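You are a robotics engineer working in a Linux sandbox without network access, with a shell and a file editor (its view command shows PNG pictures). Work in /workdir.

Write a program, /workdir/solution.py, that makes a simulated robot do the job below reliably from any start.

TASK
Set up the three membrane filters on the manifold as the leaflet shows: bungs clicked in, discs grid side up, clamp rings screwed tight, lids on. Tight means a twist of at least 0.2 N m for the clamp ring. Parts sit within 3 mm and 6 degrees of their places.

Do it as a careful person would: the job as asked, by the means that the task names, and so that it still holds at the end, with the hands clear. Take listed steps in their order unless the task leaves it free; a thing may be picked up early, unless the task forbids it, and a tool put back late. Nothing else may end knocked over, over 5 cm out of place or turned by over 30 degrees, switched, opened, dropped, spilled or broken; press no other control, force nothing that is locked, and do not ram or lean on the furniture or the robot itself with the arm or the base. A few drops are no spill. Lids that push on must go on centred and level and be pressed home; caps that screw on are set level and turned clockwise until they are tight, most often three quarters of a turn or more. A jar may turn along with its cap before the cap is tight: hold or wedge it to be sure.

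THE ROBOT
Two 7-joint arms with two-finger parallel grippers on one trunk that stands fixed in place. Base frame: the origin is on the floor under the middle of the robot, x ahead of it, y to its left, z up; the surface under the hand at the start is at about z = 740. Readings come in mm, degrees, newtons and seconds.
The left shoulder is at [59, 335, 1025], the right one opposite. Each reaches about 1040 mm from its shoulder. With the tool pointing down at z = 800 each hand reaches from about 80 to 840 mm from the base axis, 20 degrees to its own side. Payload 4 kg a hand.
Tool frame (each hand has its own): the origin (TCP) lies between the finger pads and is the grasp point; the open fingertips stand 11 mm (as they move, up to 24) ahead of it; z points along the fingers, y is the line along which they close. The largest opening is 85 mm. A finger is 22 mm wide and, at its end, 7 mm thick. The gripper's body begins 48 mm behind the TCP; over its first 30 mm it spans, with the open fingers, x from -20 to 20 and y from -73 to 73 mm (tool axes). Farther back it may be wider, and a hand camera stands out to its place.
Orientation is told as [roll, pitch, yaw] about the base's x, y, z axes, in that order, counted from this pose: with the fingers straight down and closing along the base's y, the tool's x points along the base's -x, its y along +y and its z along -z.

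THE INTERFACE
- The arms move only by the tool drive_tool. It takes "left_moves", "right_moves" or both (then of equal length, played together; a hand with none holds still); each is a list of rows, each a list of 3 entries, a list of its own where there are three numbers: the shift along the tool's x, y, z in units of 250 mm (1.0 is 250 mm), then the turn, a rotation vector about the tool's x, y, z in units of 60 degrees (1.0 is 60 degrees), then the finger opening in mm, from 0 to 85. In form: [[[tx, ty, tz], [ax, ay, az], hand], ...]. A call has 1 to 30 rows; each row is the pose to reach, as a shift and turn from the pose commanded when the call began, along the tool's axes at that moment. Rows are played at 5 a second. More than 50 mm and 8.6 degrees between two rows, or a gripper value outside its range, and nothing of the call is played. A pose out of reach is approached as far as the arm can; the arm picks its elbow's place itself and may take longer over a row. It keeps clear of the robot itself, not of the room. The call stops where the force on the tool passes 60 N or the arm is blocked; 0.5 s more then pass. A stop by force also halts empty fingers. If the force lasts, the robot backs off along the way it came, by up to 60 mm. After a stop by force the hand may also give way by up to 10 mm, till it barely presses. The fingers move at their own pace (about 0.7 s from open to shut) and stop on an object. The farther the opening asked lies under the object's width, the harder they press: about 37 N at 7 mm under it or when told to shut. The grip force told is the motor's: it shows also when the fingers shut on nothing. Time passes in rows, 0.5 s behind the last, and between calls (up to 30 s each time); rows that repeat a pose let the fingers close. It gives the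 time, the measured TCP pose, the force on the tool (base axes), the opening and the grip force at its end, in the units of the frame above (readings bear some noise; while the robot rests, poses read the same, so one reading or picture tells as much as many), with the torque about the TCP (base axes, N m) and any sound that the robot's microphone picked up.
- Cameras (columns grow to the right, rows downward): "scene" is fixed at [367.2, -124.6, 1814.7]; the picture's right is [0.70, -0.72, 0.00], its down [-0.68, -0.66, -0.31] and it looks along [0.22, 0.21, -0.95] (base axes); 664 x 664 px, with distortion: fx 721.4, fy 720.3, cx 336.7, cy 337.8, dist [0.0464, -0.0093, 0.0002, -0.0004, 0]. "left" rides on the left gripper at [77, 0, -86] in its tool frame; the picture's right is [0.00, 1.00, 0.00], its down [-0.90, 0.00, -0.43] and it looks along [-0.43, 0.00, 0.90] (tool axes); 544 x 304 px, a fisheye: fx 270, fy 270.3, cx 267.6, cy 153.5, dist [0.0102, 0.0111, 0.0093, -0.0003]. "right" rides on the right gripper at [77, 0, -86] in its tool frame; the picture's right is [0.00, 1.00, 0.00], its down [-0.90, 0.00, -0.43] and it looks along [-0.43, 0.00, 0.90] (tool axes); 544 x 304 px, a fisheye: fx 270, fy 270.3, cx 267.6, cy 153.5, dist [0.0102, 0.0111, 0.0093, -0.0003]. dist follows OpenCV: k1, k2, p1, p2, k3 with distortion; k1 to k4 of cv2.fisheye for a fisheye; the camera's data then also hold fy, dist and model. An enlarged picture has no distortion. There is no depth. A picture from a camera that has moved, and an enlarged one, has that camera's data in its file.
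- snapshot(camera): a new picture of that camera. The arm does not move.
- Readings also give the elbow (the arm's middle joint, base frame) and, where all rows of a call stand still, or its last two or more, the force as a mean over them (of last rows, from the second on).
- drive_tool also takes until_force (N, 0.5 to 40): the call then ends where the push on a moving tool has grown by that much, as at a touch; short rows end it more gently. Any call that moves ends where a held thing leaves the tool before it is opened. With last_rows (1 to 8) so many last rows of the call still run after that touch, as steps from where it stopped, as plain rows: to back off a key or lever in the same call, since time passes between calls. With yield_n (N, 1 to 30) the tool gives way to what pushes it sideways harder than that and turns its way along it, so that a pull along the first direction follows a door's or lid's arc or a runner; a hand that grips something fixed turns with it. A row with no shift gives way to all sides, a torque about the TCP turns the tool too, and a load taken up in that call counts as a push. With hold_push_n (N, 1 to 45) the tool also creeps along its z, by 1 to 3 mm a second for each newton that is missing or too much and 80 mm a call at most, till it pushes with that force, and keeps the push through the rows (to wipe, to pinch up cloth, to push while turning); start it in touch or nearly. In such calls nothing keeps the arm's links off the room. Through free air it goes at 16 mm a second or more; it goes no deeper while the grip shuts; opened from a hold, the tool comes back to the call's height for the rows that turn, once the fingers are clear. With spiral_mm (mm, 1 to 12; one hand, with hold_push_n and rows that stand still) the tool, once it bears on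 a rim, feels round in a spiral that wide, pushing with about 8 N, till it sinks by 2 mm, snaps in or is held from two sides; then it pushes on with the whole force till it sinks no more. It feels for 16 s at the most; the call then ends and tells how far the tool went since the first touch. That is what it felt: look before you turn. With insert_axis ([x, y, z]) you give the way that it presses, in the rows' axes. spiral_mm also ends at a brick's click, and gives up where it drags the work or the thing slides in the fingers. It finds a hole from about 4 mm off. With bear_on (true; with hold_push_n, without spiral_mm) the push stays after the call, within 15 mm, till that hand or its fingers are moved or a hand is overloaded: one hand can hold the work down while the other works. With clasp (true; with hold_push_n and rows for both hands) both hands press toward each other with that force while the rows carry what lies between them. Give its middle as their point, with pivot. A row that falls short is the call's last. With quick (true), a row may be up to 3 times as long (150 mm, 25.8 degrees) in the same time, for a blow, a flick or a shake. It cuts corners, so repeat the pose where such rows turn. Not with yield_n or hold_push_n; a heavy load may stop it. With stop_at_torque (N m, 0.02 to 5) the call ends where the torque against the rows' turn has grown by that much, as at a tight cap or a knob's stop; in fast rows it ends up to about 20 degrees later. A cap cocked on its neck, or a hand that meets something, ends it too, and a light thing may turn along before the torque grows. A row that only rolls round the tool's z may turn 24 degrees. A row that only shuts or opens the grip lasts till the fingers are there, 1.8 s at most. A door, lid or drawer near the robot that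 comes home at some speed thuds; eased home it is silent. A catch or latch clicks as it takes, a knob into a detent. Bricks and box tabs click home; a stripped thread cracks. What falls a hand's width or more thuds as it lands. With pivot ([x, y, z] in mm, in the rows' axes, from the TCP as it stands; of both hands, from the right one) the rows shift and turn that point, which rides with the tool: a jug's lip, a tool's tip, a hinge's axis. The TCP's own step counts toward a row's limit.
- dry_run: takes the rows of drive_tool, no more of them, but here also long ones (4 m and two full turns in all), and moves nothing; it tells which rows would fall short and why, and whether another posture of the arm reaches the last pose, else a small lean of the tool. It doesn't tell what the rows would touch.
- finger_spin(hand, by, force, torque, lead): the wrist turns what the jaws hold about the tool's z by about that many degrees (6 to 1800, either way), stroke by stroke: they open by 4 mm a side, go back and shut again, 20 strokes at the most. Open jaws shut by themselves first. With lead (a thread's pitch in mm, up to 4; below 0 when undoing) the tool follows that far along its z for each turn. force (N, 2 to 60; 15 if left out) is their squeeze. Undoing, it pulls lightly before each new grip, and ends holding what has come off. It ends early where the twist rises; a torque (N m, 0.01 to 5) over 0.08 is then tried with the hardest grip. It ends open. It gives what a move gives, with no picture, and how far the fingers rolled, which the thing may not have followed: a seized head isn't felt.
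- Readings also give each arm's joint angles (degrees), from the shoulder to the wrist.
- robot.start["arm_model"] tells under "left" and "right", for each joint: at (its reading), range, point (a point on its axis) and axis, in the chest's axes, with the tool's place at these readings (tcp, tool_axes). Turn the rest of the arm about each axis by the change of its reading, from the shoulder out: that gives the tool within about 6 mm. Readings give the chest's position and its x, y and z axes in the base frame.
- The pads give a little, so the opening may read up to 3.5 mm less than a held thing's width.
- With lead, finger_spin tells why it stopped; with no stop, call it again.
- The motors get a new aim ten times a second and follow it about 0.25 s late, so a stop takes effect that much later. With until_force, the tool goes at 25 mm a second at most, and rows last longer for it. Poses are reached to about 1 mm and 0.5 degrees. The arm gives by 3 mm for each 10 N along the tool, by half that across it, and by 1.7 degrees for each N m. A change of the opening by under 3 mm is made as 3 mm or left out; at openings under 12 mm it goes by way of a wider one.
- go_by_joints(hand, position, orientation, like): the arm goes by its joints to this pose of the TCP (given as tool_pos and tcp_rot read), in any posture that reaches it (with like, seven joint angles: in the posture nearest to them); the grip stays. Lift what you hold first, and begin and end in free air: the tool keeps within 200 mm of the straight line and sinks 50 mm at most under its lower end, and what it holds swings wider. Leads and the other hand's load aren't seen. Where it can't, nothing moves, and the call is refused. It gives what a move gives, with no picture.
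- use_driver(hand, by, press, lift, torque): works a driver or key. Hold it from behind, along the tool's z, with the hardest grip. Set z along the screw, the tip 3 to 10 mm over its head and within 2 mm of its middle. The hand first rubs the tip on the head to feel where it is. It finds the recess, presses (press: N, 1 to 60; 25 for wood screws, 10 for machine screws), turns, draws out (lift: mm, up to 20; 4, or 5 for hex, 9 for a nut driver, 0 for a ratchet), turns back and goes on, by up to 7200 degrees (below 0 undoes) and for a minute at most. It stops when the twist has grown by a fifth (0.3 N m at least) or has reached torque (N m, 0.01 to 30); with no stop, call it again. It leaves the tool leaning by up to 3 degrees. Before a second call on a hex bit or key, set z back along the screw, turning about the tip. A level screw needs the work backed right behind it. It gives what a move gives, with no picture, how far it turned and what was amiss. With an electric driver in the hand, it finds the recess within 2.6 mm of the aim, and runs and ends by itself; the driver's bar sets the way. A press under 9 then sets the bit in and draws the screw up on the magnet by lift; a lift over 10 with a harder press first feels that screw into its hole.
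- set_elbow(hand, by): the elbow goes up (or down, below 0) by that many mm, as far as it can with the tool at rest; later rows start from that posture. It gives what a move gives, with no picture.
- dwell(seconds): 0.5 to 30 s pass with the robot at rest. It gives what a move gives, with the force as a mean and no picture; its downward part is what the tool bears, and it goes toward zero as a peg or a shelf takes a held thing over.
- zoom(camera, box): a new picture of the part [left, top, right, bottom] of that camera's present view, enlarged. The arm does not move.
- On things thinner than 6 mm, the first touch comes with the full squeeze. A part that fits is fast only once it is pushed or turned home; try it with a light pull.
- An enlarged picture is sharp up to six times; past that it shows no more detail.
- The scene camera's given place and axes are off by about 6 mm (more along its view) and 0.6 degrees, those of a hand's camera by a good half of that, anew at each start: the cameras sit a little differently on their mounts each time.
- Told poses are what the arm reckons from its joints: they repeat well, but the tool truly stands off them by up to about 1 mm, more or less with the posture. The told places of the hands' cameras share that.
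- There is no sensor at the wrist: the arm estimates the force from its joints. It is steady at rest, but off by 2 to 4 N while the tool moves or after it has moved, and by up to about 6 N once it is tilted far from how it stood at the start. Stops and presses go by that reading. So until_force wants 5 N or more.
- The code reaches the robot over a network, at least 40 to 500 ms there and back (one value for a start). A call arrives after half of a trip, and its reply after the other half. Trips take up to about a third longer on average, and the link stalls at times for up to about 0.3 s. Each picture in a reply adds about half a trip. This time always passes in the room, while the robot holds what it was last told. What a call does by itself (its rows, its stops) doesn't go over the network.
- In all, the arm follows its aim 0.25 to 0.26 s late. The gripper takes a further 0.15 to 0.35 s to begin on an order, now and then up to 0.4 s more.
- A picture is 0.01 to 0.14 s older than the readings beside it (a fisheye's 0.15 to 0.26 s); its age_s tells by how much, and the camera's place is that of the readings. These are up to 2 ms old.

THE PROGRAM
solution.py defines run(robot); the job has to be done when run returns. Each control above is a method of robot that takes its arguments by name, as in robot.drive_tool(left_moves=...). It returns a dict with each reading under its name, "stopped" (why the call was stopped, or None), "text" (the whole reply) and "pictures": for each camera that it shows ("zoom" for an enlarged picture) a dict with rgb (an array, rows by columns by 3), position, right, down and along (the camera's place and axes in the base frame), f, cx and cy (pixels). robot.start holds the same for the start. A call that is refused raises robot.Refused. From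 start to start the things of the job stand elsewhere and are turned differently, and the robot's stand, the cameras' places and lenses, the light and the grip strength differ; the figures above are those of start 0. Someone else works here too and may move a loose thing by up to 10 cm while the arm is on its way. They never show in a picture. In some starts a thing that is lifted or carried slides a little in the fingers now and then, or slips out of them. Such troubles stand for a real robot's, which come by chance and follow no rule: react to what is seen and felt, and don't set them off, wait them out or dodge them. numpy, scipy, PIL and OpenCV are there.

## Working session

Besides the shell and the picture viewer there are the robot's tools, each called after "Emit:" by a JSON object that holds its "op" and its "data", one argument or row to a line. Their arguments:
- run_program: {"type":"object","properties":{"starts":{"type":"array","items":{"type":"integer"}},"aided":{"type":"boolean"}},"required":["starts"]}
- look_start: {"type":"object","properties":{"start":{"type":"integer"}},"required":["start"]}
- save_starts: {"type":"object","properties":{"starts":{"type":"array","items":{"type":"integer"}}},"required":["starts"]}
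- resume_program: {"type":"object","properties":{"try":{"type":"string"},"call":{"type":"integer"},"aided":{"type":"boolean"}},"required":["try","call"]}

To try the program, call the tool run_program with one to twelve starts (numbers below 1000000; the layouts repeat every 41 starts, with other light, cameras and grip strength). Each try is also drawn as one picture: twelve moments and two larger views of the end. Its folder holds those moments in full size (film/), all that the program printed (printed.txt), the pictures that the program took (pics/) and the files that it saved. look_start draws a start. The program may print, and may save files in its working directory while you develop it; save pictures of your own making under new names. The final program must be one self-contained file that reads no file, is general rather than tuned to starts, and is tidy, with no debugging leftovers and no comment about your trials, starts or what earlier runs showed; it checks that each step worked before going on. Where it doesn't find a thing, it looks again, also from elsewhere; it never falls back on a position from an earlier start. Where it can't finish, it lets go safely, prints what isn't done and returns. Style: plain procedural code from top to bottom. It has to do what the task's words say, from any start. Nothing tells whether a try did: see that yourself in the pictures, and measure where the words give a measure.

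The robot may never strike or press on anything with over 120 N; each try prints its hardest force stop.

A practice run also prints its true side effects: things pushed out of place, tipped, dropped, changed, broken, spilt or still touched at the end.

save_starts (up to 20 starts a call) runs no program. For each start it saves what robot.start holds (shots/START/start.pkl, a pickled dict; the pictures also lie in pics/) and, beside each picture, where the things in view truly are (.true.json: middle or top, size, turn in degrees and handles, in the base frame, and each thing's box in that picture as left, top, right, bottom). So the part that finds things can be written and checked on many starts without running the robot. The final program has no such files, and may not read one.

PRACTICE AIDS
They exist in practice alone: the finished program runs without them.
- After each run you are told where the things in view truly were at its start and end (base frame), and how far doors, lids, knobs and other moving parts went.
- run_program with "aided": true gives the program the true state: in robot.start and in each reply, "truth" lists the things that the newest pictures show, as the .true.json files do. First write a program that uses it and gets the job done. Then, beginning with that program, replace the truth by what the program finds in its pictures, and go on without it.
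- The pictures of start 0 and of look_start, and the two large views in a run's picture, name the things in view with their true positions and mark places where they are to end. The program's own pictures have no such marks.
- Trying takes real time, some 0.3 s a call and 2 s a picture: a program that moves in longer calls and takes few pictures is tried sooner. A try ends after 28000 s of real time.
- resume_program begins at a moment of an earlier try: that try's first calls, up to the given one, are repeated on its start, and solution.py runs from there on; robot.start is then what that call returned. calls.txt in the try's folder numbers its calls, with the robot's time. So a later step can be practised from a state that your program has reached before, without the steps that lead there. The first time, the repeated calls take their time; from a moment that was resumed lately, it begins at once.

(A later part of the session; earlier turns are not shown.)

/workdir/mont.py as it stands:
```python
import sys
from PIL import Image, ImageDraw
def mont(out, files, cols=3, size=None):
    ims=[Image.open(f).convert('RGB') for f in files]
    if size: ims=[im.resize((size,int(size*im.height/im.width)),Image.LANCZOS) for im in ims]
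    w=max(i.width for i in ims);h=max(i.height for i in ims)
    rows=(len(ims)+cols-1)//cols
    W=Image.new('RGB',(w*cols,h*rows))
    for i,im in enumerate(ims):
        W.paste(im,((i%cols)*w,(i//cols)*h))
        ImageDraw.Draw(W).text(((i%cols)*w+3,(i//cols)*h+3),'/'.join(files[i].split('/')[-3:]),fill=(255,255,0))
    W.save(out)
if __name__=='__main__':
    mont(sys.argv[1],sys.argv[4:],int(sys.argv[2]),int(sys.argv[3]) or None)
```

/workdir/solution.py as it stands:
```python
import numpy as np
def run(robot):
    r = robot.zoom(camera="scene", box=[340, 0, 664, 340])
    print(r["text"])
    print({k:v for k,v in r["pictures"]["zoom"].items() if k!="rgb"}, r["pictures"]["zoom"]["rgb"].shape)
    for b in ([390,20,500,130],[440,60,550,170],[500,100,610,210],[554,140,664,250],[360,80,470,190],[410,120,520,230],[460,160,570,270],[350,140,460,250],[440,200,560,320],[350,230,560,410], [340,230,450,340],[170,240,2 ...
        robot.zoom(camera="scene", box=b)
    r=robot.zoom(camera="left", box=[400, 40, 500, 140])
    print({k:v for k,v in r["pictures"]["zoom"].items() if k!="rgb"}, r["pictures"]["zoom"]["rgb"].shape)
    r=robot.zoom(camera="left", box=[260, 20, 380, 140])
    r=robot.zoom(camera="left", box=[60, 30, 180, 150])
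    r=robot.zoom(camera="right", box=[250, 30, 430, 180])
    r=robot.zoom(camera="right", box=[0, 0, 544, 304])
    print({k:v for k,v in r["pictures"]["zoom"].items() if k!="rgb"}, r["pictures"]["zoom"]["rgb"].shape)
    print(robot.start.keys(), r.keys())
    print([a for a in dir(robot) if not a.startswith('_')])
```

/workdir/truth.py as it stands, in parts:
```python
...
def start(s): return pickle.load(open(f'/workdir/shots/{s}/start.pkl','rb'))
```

View /workdir/m1.png

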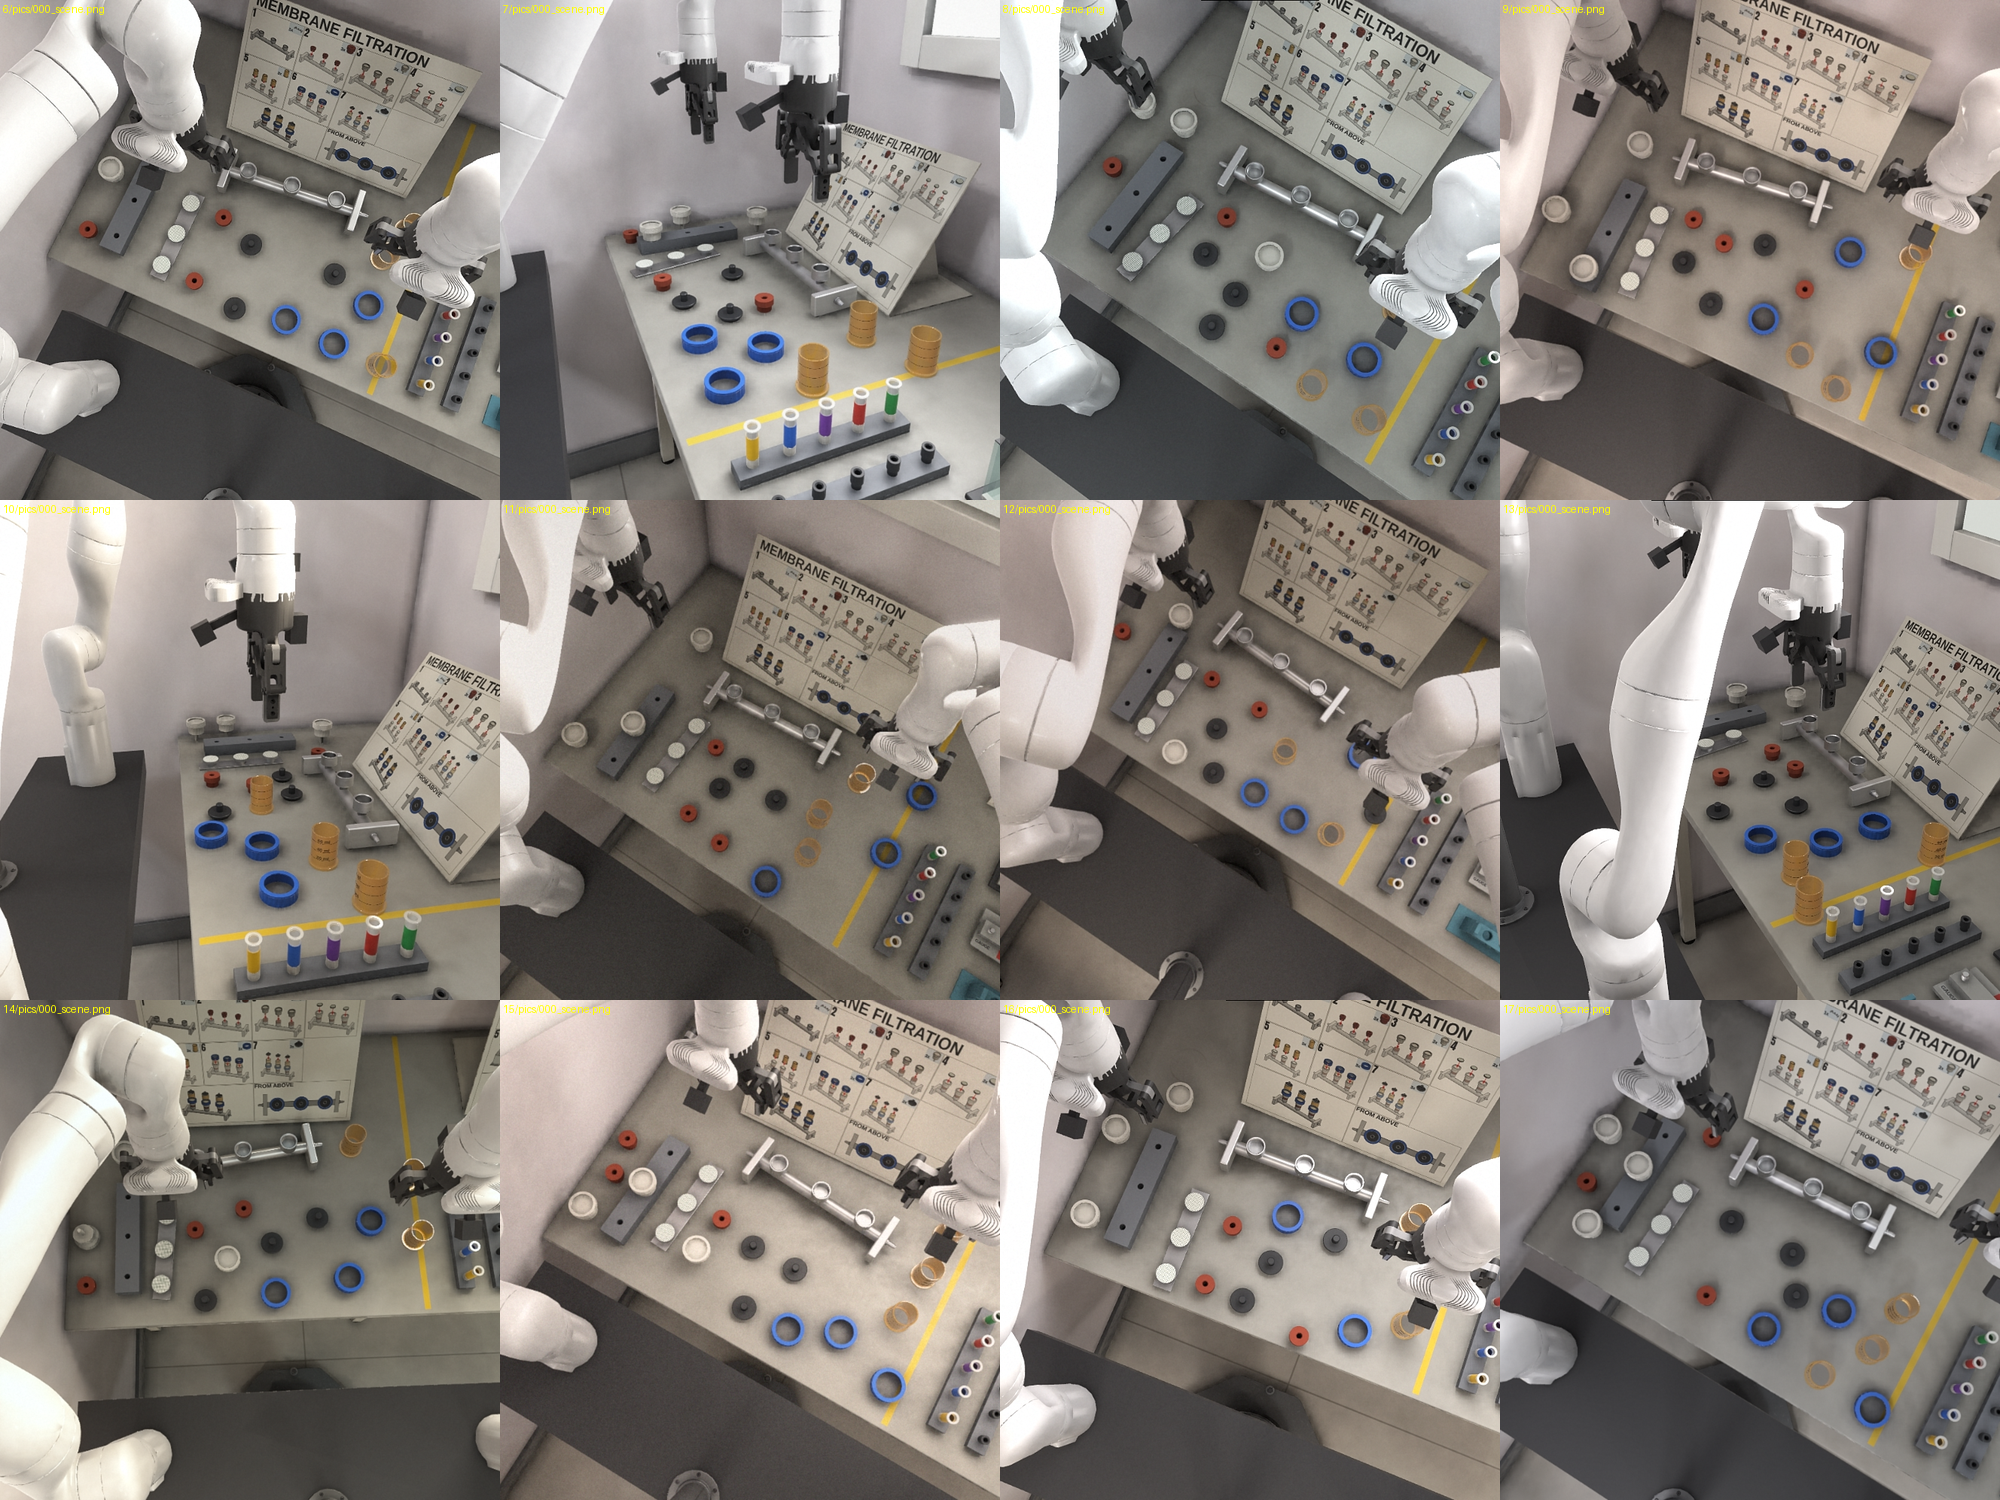

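View /workdir/runs/003_start0/film.png

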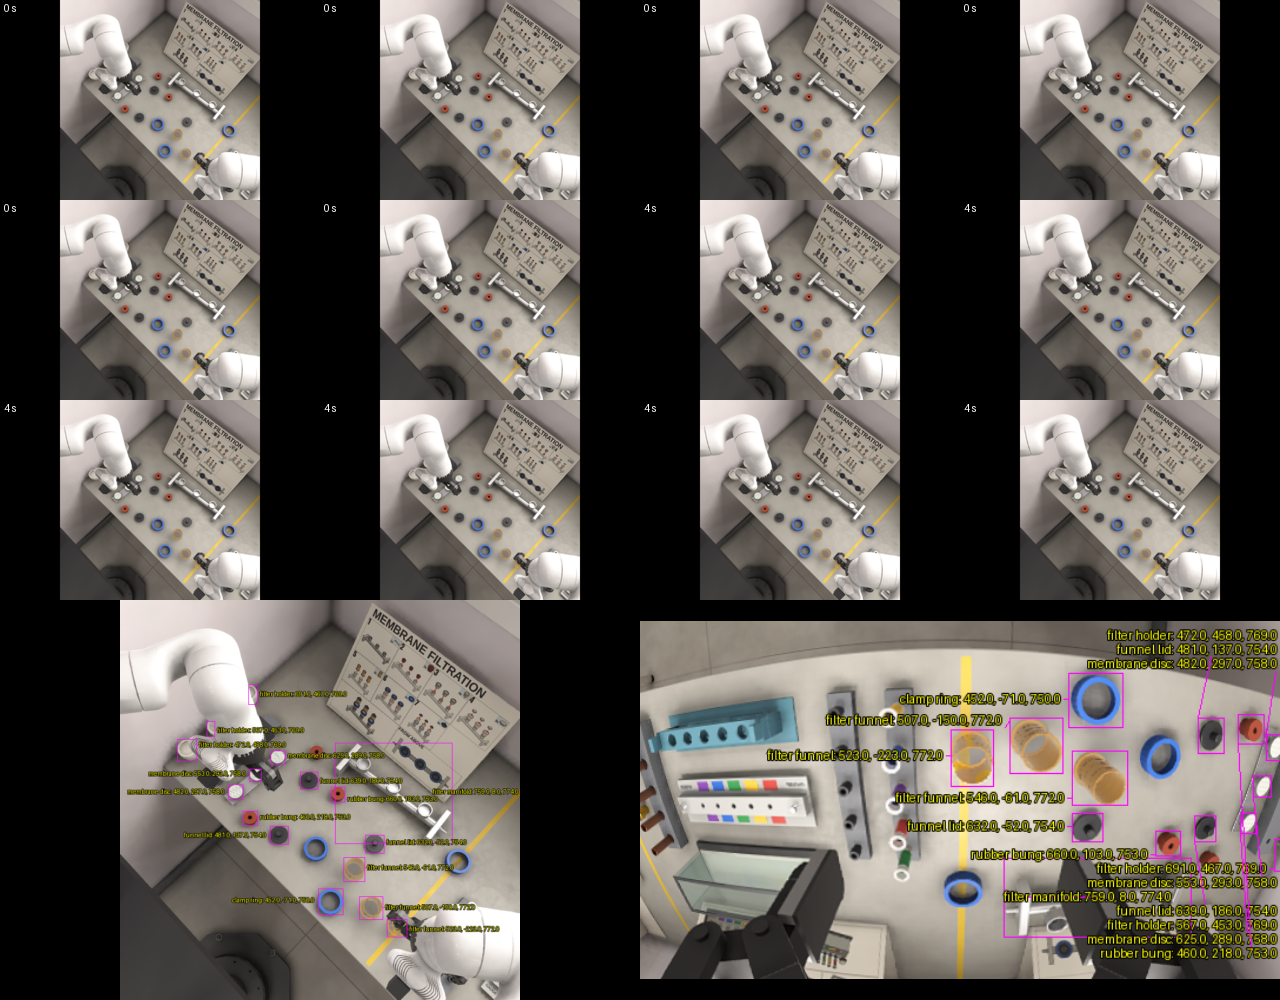

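```bash
cd /workdir; ls runs/003_start0/film; python3 mont.py m1.png 4 500 $(for i in 4 5 14 18 19 0 1 2 3 6 7 8 9 10 11 12 13 15 16 17 29 31 33 34; do echo shots/$i/pics/000_left.png; done)
```

```text
00_0s.png
01_0s.png
02_0s.png
03_0s.png
04_0s.png
05_0s.png
06_4s.png
07_4s.png
08_4s.png
09_4s.png
10_4s.png
11_4s.png
```

View /workdir/m1.png

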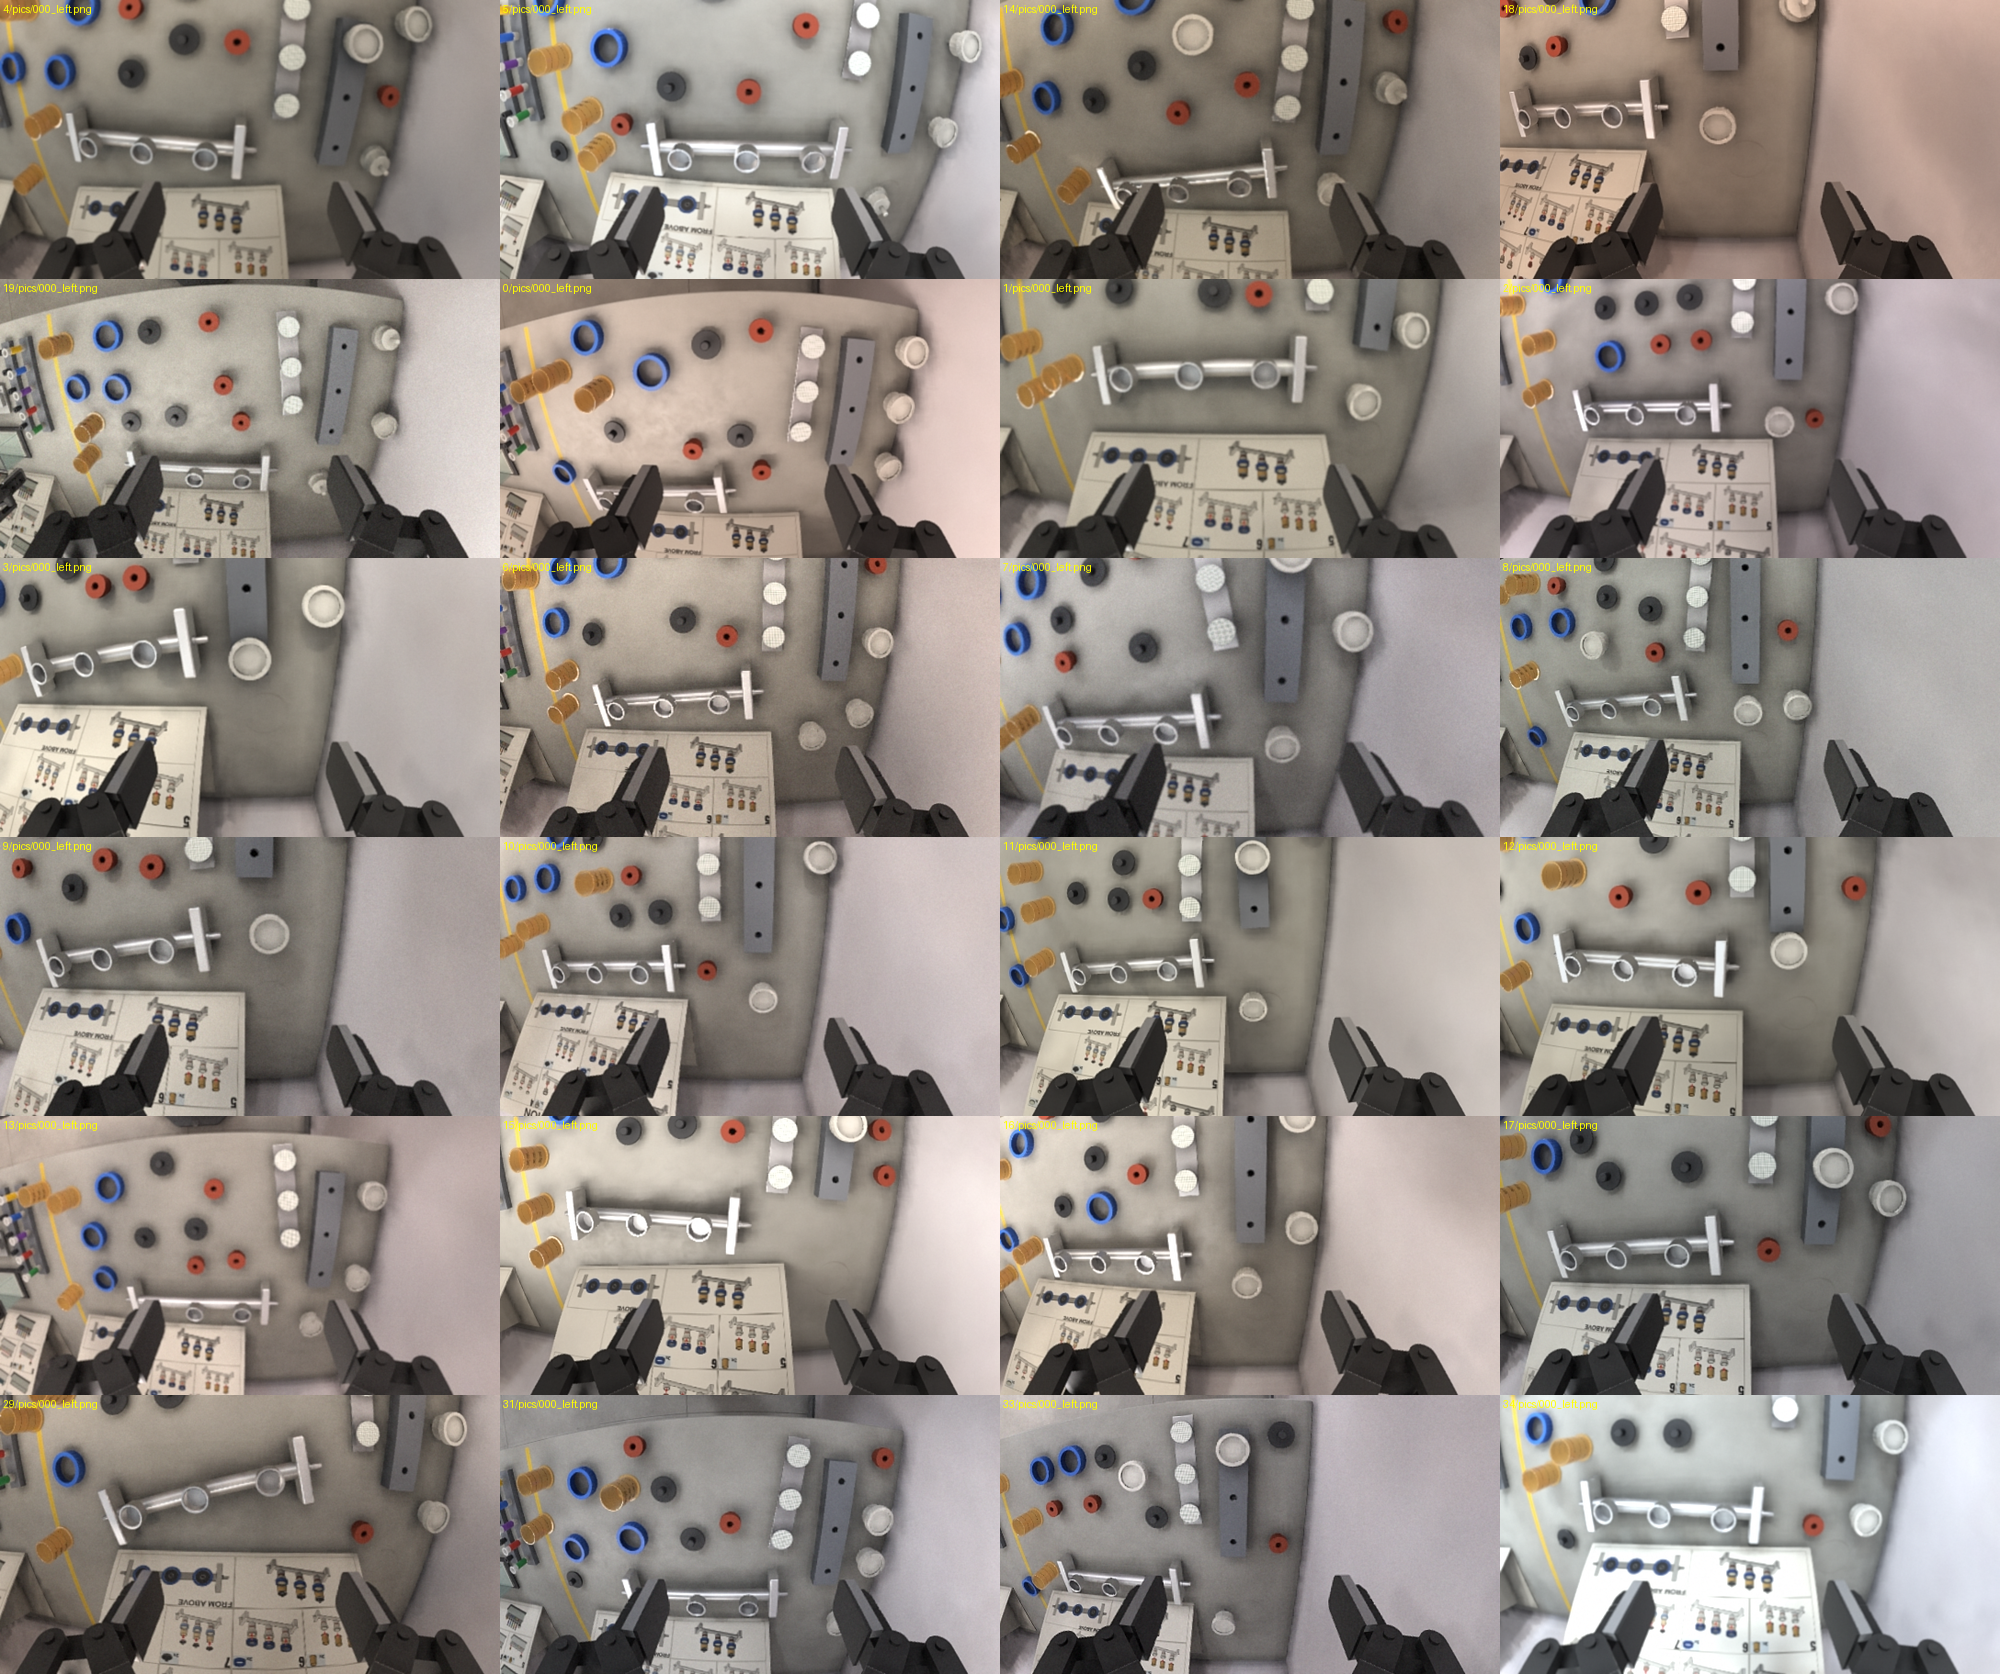

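```bash
cd /workdir; cat > geo.py <<'E'
import numpy as np, cv2, json
def K(p): return np.array([[p['f'],0,p['cx']],[0,p.get('fy',p['f']),p['cy']],[0,0,1.]])
def Rm(p):
    R=np.array([p['right'],p['down'],p['along']],float); u,s,v=np.linalg.svd(R); return u@v
def project(p,X):
    X=np.atleast_2d(np.asarray(X,float)); c=(X-np.array(p['position']))@Rm(p).T
    m=p.get('model')
    if m=='fisheye':
        r=np.hypot(c[:,0],c[:,1])+1e-9; th=np.arctan2(r,c[:,2]); k=p['dist']
        td=th*(1+k[0]*th**2+k[1]*th**4+k[2]*th**6+k[3]*th**8)
        return np.c_[p['f']*td*c[:,0]/r+p['cx'],p['fy']*td*c[:,1]/r+p['cy']]
    d=np.array(p.get('dist',np.zeros(5)),float)
    return cv2.projectPoints(c,np.zeros(3),np.zeros(3),K(p),d)[0].reshape(-1,2)
def rays(p,uv):
    uv=np.atleast_2d(np.asarray(uv,float)).reshape(-1,1,2)
    m=p.get('model')
    if m=='fisheye': n=cv2.fisheye.undistortPoints(uv,K(p),np.array(p['dist'],float))
    else: n=cv2.undistortPoints(uv,K(p),np.array(p.get('dist',np.zeros(5)),float))
    n=n.reshape(-1,2); d=np.c_[n,np.ones(len(n))]@Rm(p); return d/np.linalg.norm(d,axis=1)[:,None]
def onz(p,uv,z):
    d=rays(p,uv); o=np.array(p['position']); return o+d*((z-o[2])/d[:,2])[:,None]
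def load(path):
    p=json.load(open(path.replace('.png','.json'))); p['rgb']=cv2.imread(path)[:,:,::-1].copy(); return p
def ortho(p,x0,x1,y0,y1,z,res=1.):
    xs=np.arange(x1,x0,-res); ys=np.arange(y1,y0,-res)
    X,Y=np.meshgrid(xs,ys,indexing='ij'); P=np.c_[X.ravel(),Y.ravel(),np.full(X.size,z)]
    uv=project(p,P).astype(np.float32).reshape(*X.shape,2)
    return cv2.remap(p['rgb'],uv[...,0],uv[...,1],cv2.INTER_LINEAR)
def grid(im,x0,x1,y0,y1,res=1.,step=100):
    im=im.copy()
    for x in range(int(np.ceil(x0/step))*step,int(x1),step):
        r=int((x1-x)/res); cv2.line(im,(0,r),(im.shape[1],r),(0,255,0),1); cv2.putText(im,str(x),(0,r-2),0,.4,(255,255,0))
    for y in range(int(np.ceil(y0/step))*step,int(y1),step):
        c=int((y1-y)/res); cv2.line(im,(c,0),(c,im.shape[0]),(0,255,0),1); cv2.putText(im,str(y),(c+2,10),0,.4,(255,255,0))
    return im
E
python3 - <<'E'
from geo import *
ims=[]
for s in (0,19,29,33,3,8):
    p=load(f'shots/{s}/pics/000_scene.png')
    B=(150,1150,-400,700)
    ims.append(grid(ortho(p,*B,740,1.7),*B,1.7))
cv2.imwrite('m1.png',np.vstack([np.hstack(ims[:3]),np.hstack(ims[3:])])[:,:,::-1])
E
python3 mont.py m2.png 3 0 $(for i in 2 7 10 13 34 38; do echo shots/$i/pics/000_scene.png; done)
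```

```text
(no output)
```

View /workdir/m1.png

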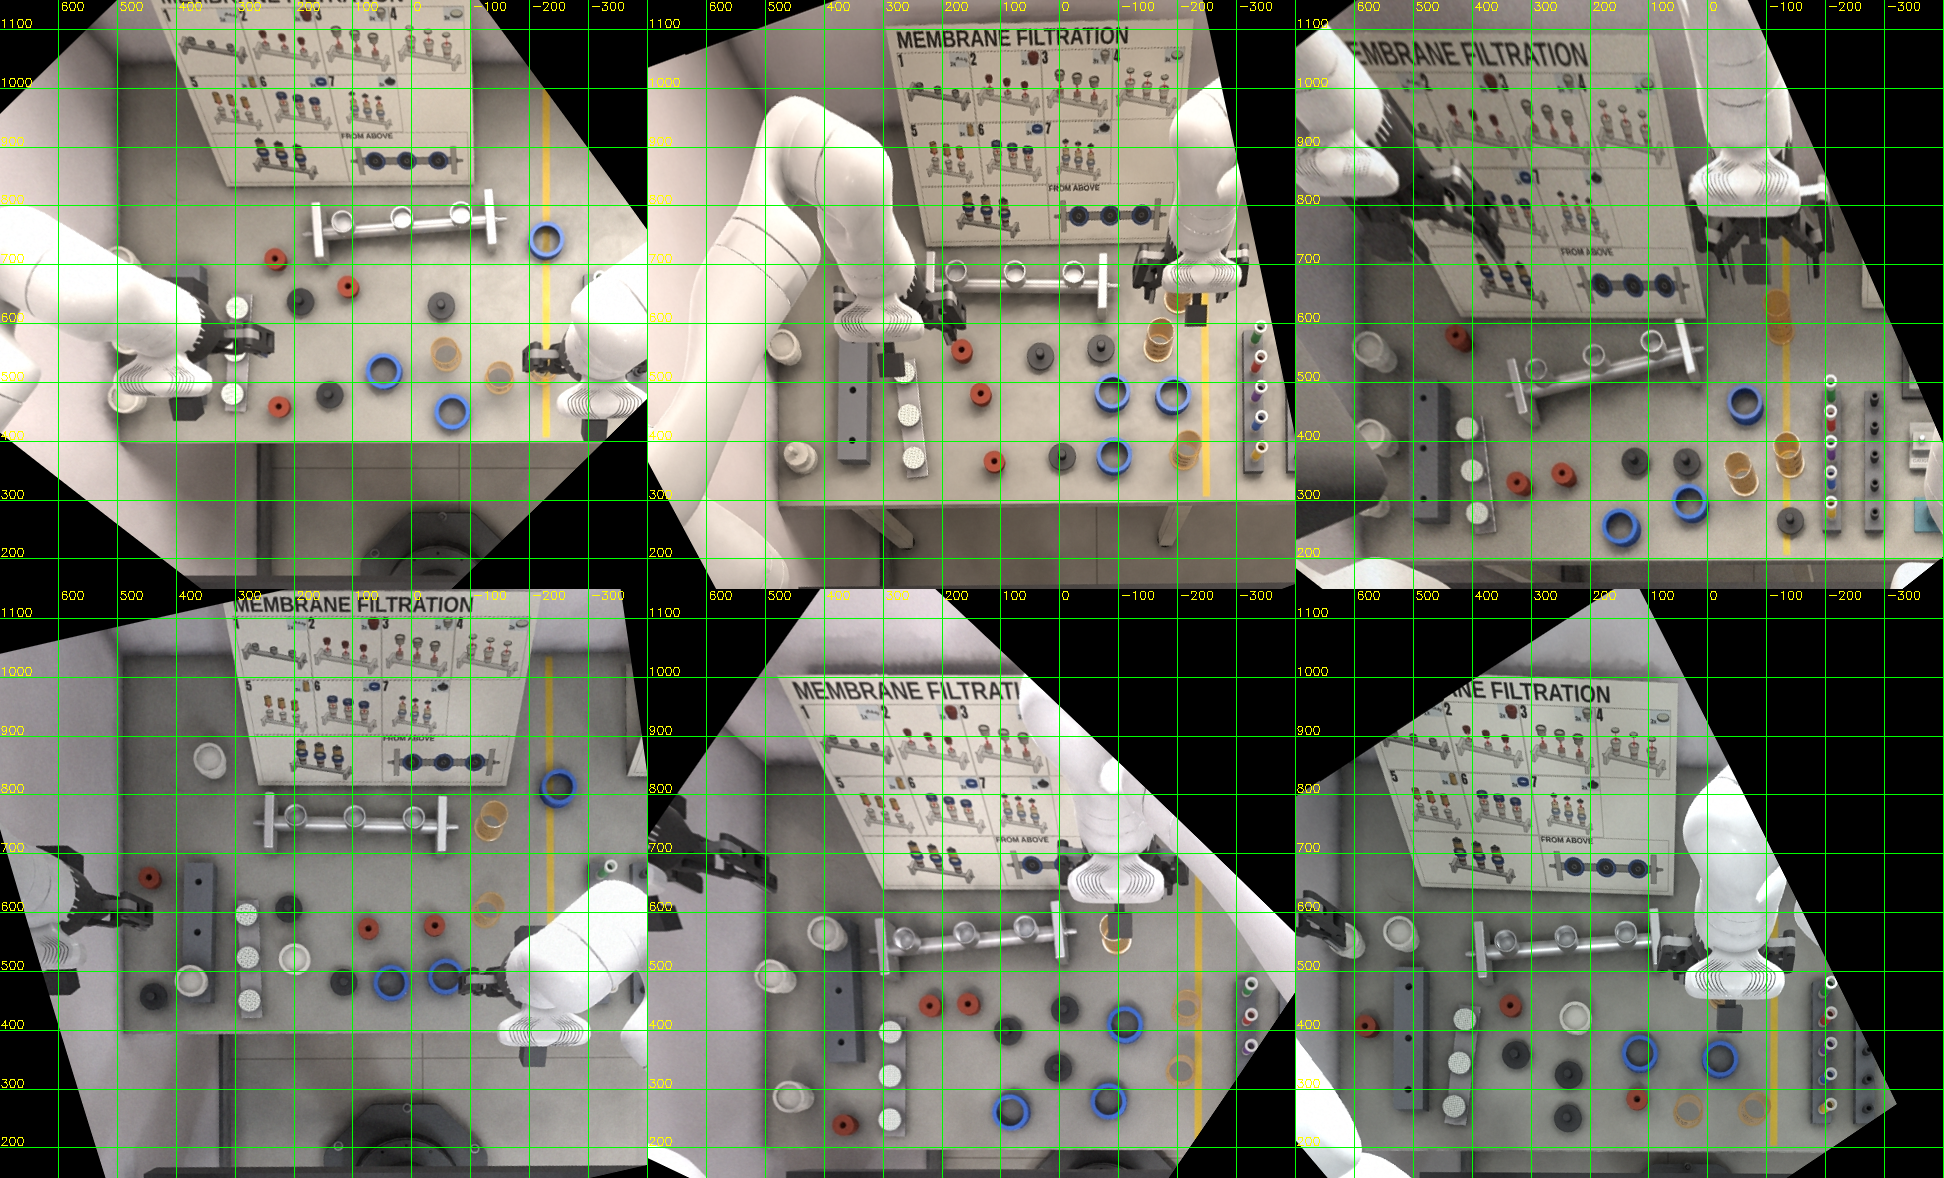

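View /workdir/m2.png

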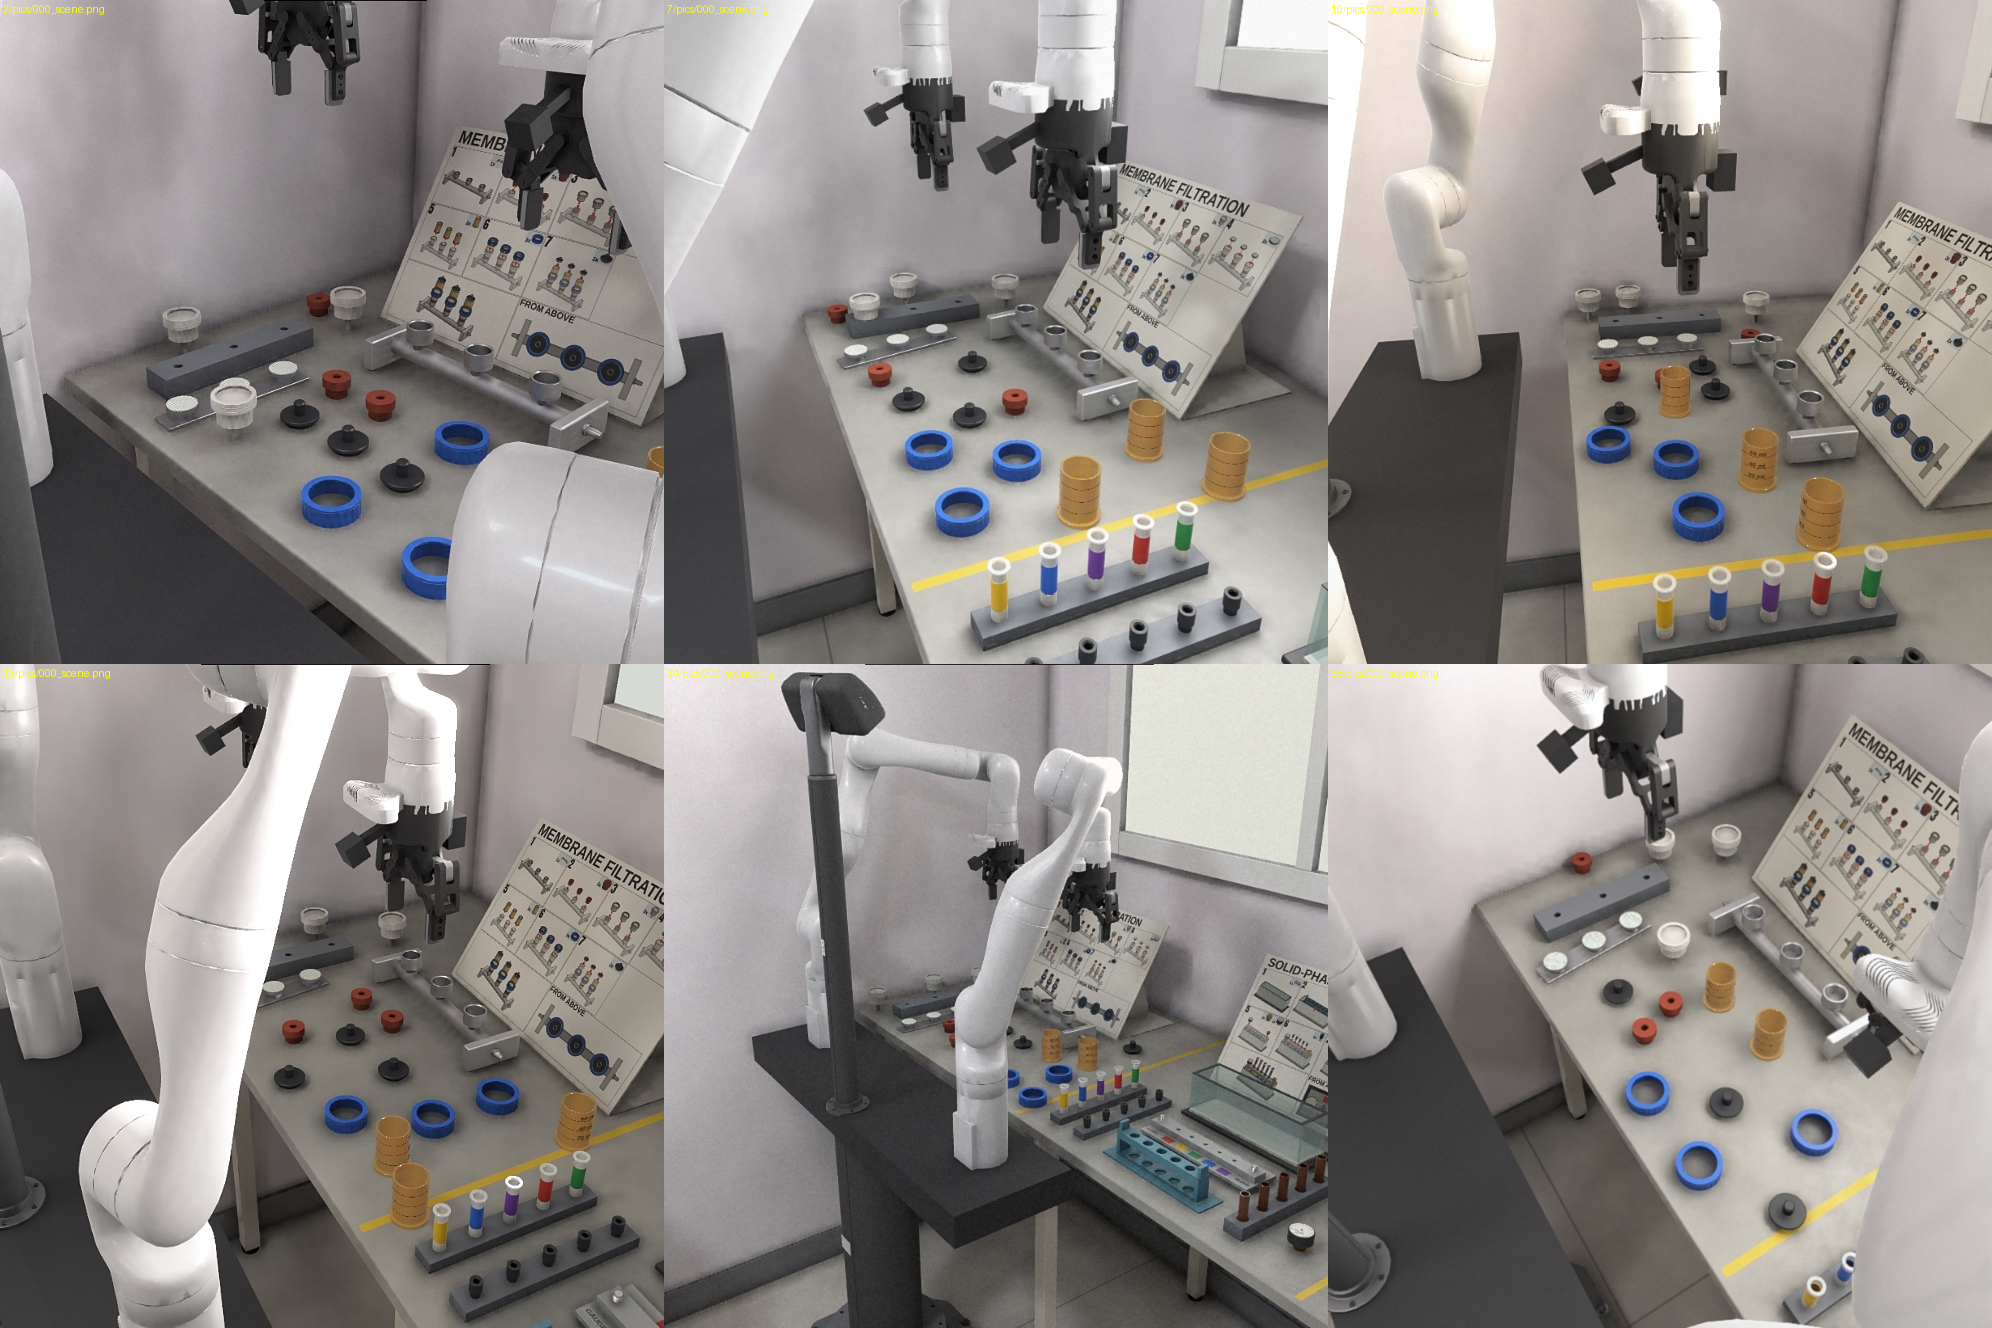

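```bash
cd /workdir; cat > lib0.py <<'E'
import numpy as np, cv2, time
from scipy.spatial.transform import Rotation as Rot
R0=np.diag([-1.,1,-1])
S={}
def ori(yaw=0,pitch=0,roll=0): return Rot.from_euler('xyz',[roll,pitch,yaw],degrees=True).as_matrix()@R0
def upd(r):
    if 'left_tool_pos' in r or 'right_tool_pos' in r: S.update({k:v for k,v in r.items()})
    return r
def pose(h): 
    r=S[h+'_tcp_rot']; return np.array(S[h+'_tool_pos'],float), ori(r[2],r[1],r[0])
def show(h,tag=''):
    print(tag,'t',S['t'],h,S[h+'_tool_pos'],S[h+'_tcp_rot'],'F',S[h+'_wrist_force'],'T',S[h+'_ft_torque'],'op',S[h+'_opening'],S[h+'_finger_force'],'q',S[h+'_joint angles'],'el',S[h+'_elbow'],'stop',S['stopped'])
GR={'left':85,'right':85}
def go(robot,h,p=None,R=None,op=None,step=40,astep=8,hold=0,**kw):
    if op is not None: GR[h]=op
    while True:
        p0,Rc=pose(h)
        if p is None: p=p0
        if R is None: R=Rc
        d=Rc.T@(np.array(p,float)-p0); w=Rot.from_matrix(Rc.T@R).as_rotvec(degrees=True)
        n=max(1,int(np.ceil(max(np.linalg.norm(d)/step,np.linalg.norm(w)/astep))))
        m=min(n,30-hold)
        rows=[[list(d*(i+1)/n/250),list(w*(i+1)/n/60),GR[h]] for i in range(m)]
        rows+=[rows[-1]]*hold
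        r=upd(robot.drive_tool(**{h+'_moves':rows},**kw))
        if m==n or r['stopped']: return r
def tilt(yaw,lean):
    return ori(yaw)@Rot.from_euler('y',lean,degrees=True).as_matrix()
def fish(pic,X):
    c=(np.atleast_2d(np.array(X,float))-pic['position'])@np.array([pic['right'],pic['down'],pic['along']]).T
    r=np.hypot(c[:,0],c[:,1])+1e-9; th=np.arctan2(r,c[:,2]); k=pic['dist']
    td=th*(1+k[0]*th**2+k[1]*th**4+k[2]*th**6+k[3]*th**8)
    return np.c_[pic['f']*td*c[:,0]/r+pic['cx'],pic['fy']*td*c[:,1]/r+pic['cy']]
def campic(robot,h):
    p0=robot.start['pictures'][h]; r=robot.start[h+'_tcp_rot']; Rs=ori(r[2],r[1],r[0]); ps=np.array(robot.start[h+'_tool_pos'])
    p,R=pose(h); T=R@Rs.T; q=dict(p0)
    q['position']=p+T@(p0['position']-ps)
    for k in ('right','down','along'): q[k]=T@p0[k]
    return q
def zoomat(robot,h,X,half):
    pic=campic(robot,h); uv=fish(pic,X)[0]; d=np.linalg.norm(np.array(X)-pic['position']); s=half/d*pic['f']
    b=[max(0,uv[0]-s),max(0,uv[1]-s),min(544,uv[0]+s),min(304,uv[1]+s)]
    return robot.zoom(camera=h,box=[int(x) for x in b])
def zscene(robot,X,half):
    pic=robot.start['pictures']['scene']; c=np.array([pic['right'],pic['down'],pic['along']])@(np.array(X)-pic['position'])
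    uv=cv2.projectPoints(c[None],np.zeros(3),np.zeros(3),np.array([[pic['f'],0,pic['cx']],[0,pic['fy'],pic['cy']],[0,0,1]]),np.array(pic['dist'],float))[0].ravel()
    s=half/c[2]*pic['f']
    b=[max(0,uv[0]-s),max(0,uv[1]-s),min(664,uv[0]+s),min(664,uv[1]+s)]
    return robot.zoom(camera='scene',box=[int(x) for x in b])
E
cat > exp.py <<'E'
def run(robot):
    upd(robot.start)
    T=robot.start['truth']
    print(len(T), [ (t['name'],t['centre']) for t in T])
    h='left'
    show(h)
    r=go(robot,h,[450,200,1000],ori(90)); show(h); print(r['text']); print(r.keys(), r['pictures'].keys())
    r=go(robot,h,[450,200,1000],ori(90)); show(h)
    r=go(robot,'right',[400,-150,1000],ori(-90)); show('right')
    r=robot.snapshot(camera='scene'); print(r['text'], r.keys())
    r=robot.snapshot(camera='left'); print(r['text'], r.keys())
    for t in T:
        if t['name']!='filter manifold' and t['name'] not in S:
            try:
                zscene(robot,t['centre'],50); S[t['name']]=1
            except Exception as e: print(e)
    zscene(robot,[570,22,790],70)
    r=go(robot,'right',[450,-100,900],ori(0)); show('right')
    zscene(robot,[450,-100,1000],150)
    for op in (85,57,40,15,0):
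        go(robot,'right',op=op,hold=4); show('right')
        zscene(robot,[450,-100,930],80)
    go(robot,'right',R=ori(-90)); show('right')
    zscene(robot,[450,-100,1000],150)
    for op in (85,57,40,15,0):
        go(robot,'right',op=op,hold=4); show('right')
        zscene(robot,[450,-100,930],80)
    print(robot.dry_run(left_moves=[[[0,0,0.5],[0,0,1],85]])['text'])
    r=upd(robot.set_elbow(hand='left',by=-50)); show('left'); print(r['text'])
    r=upd(robot.set_elbow(hand='left',by=100)); show('left'); print(r['text'])
E
cat lib0.py exp.py > solution.py
```

```text
(no output)
```

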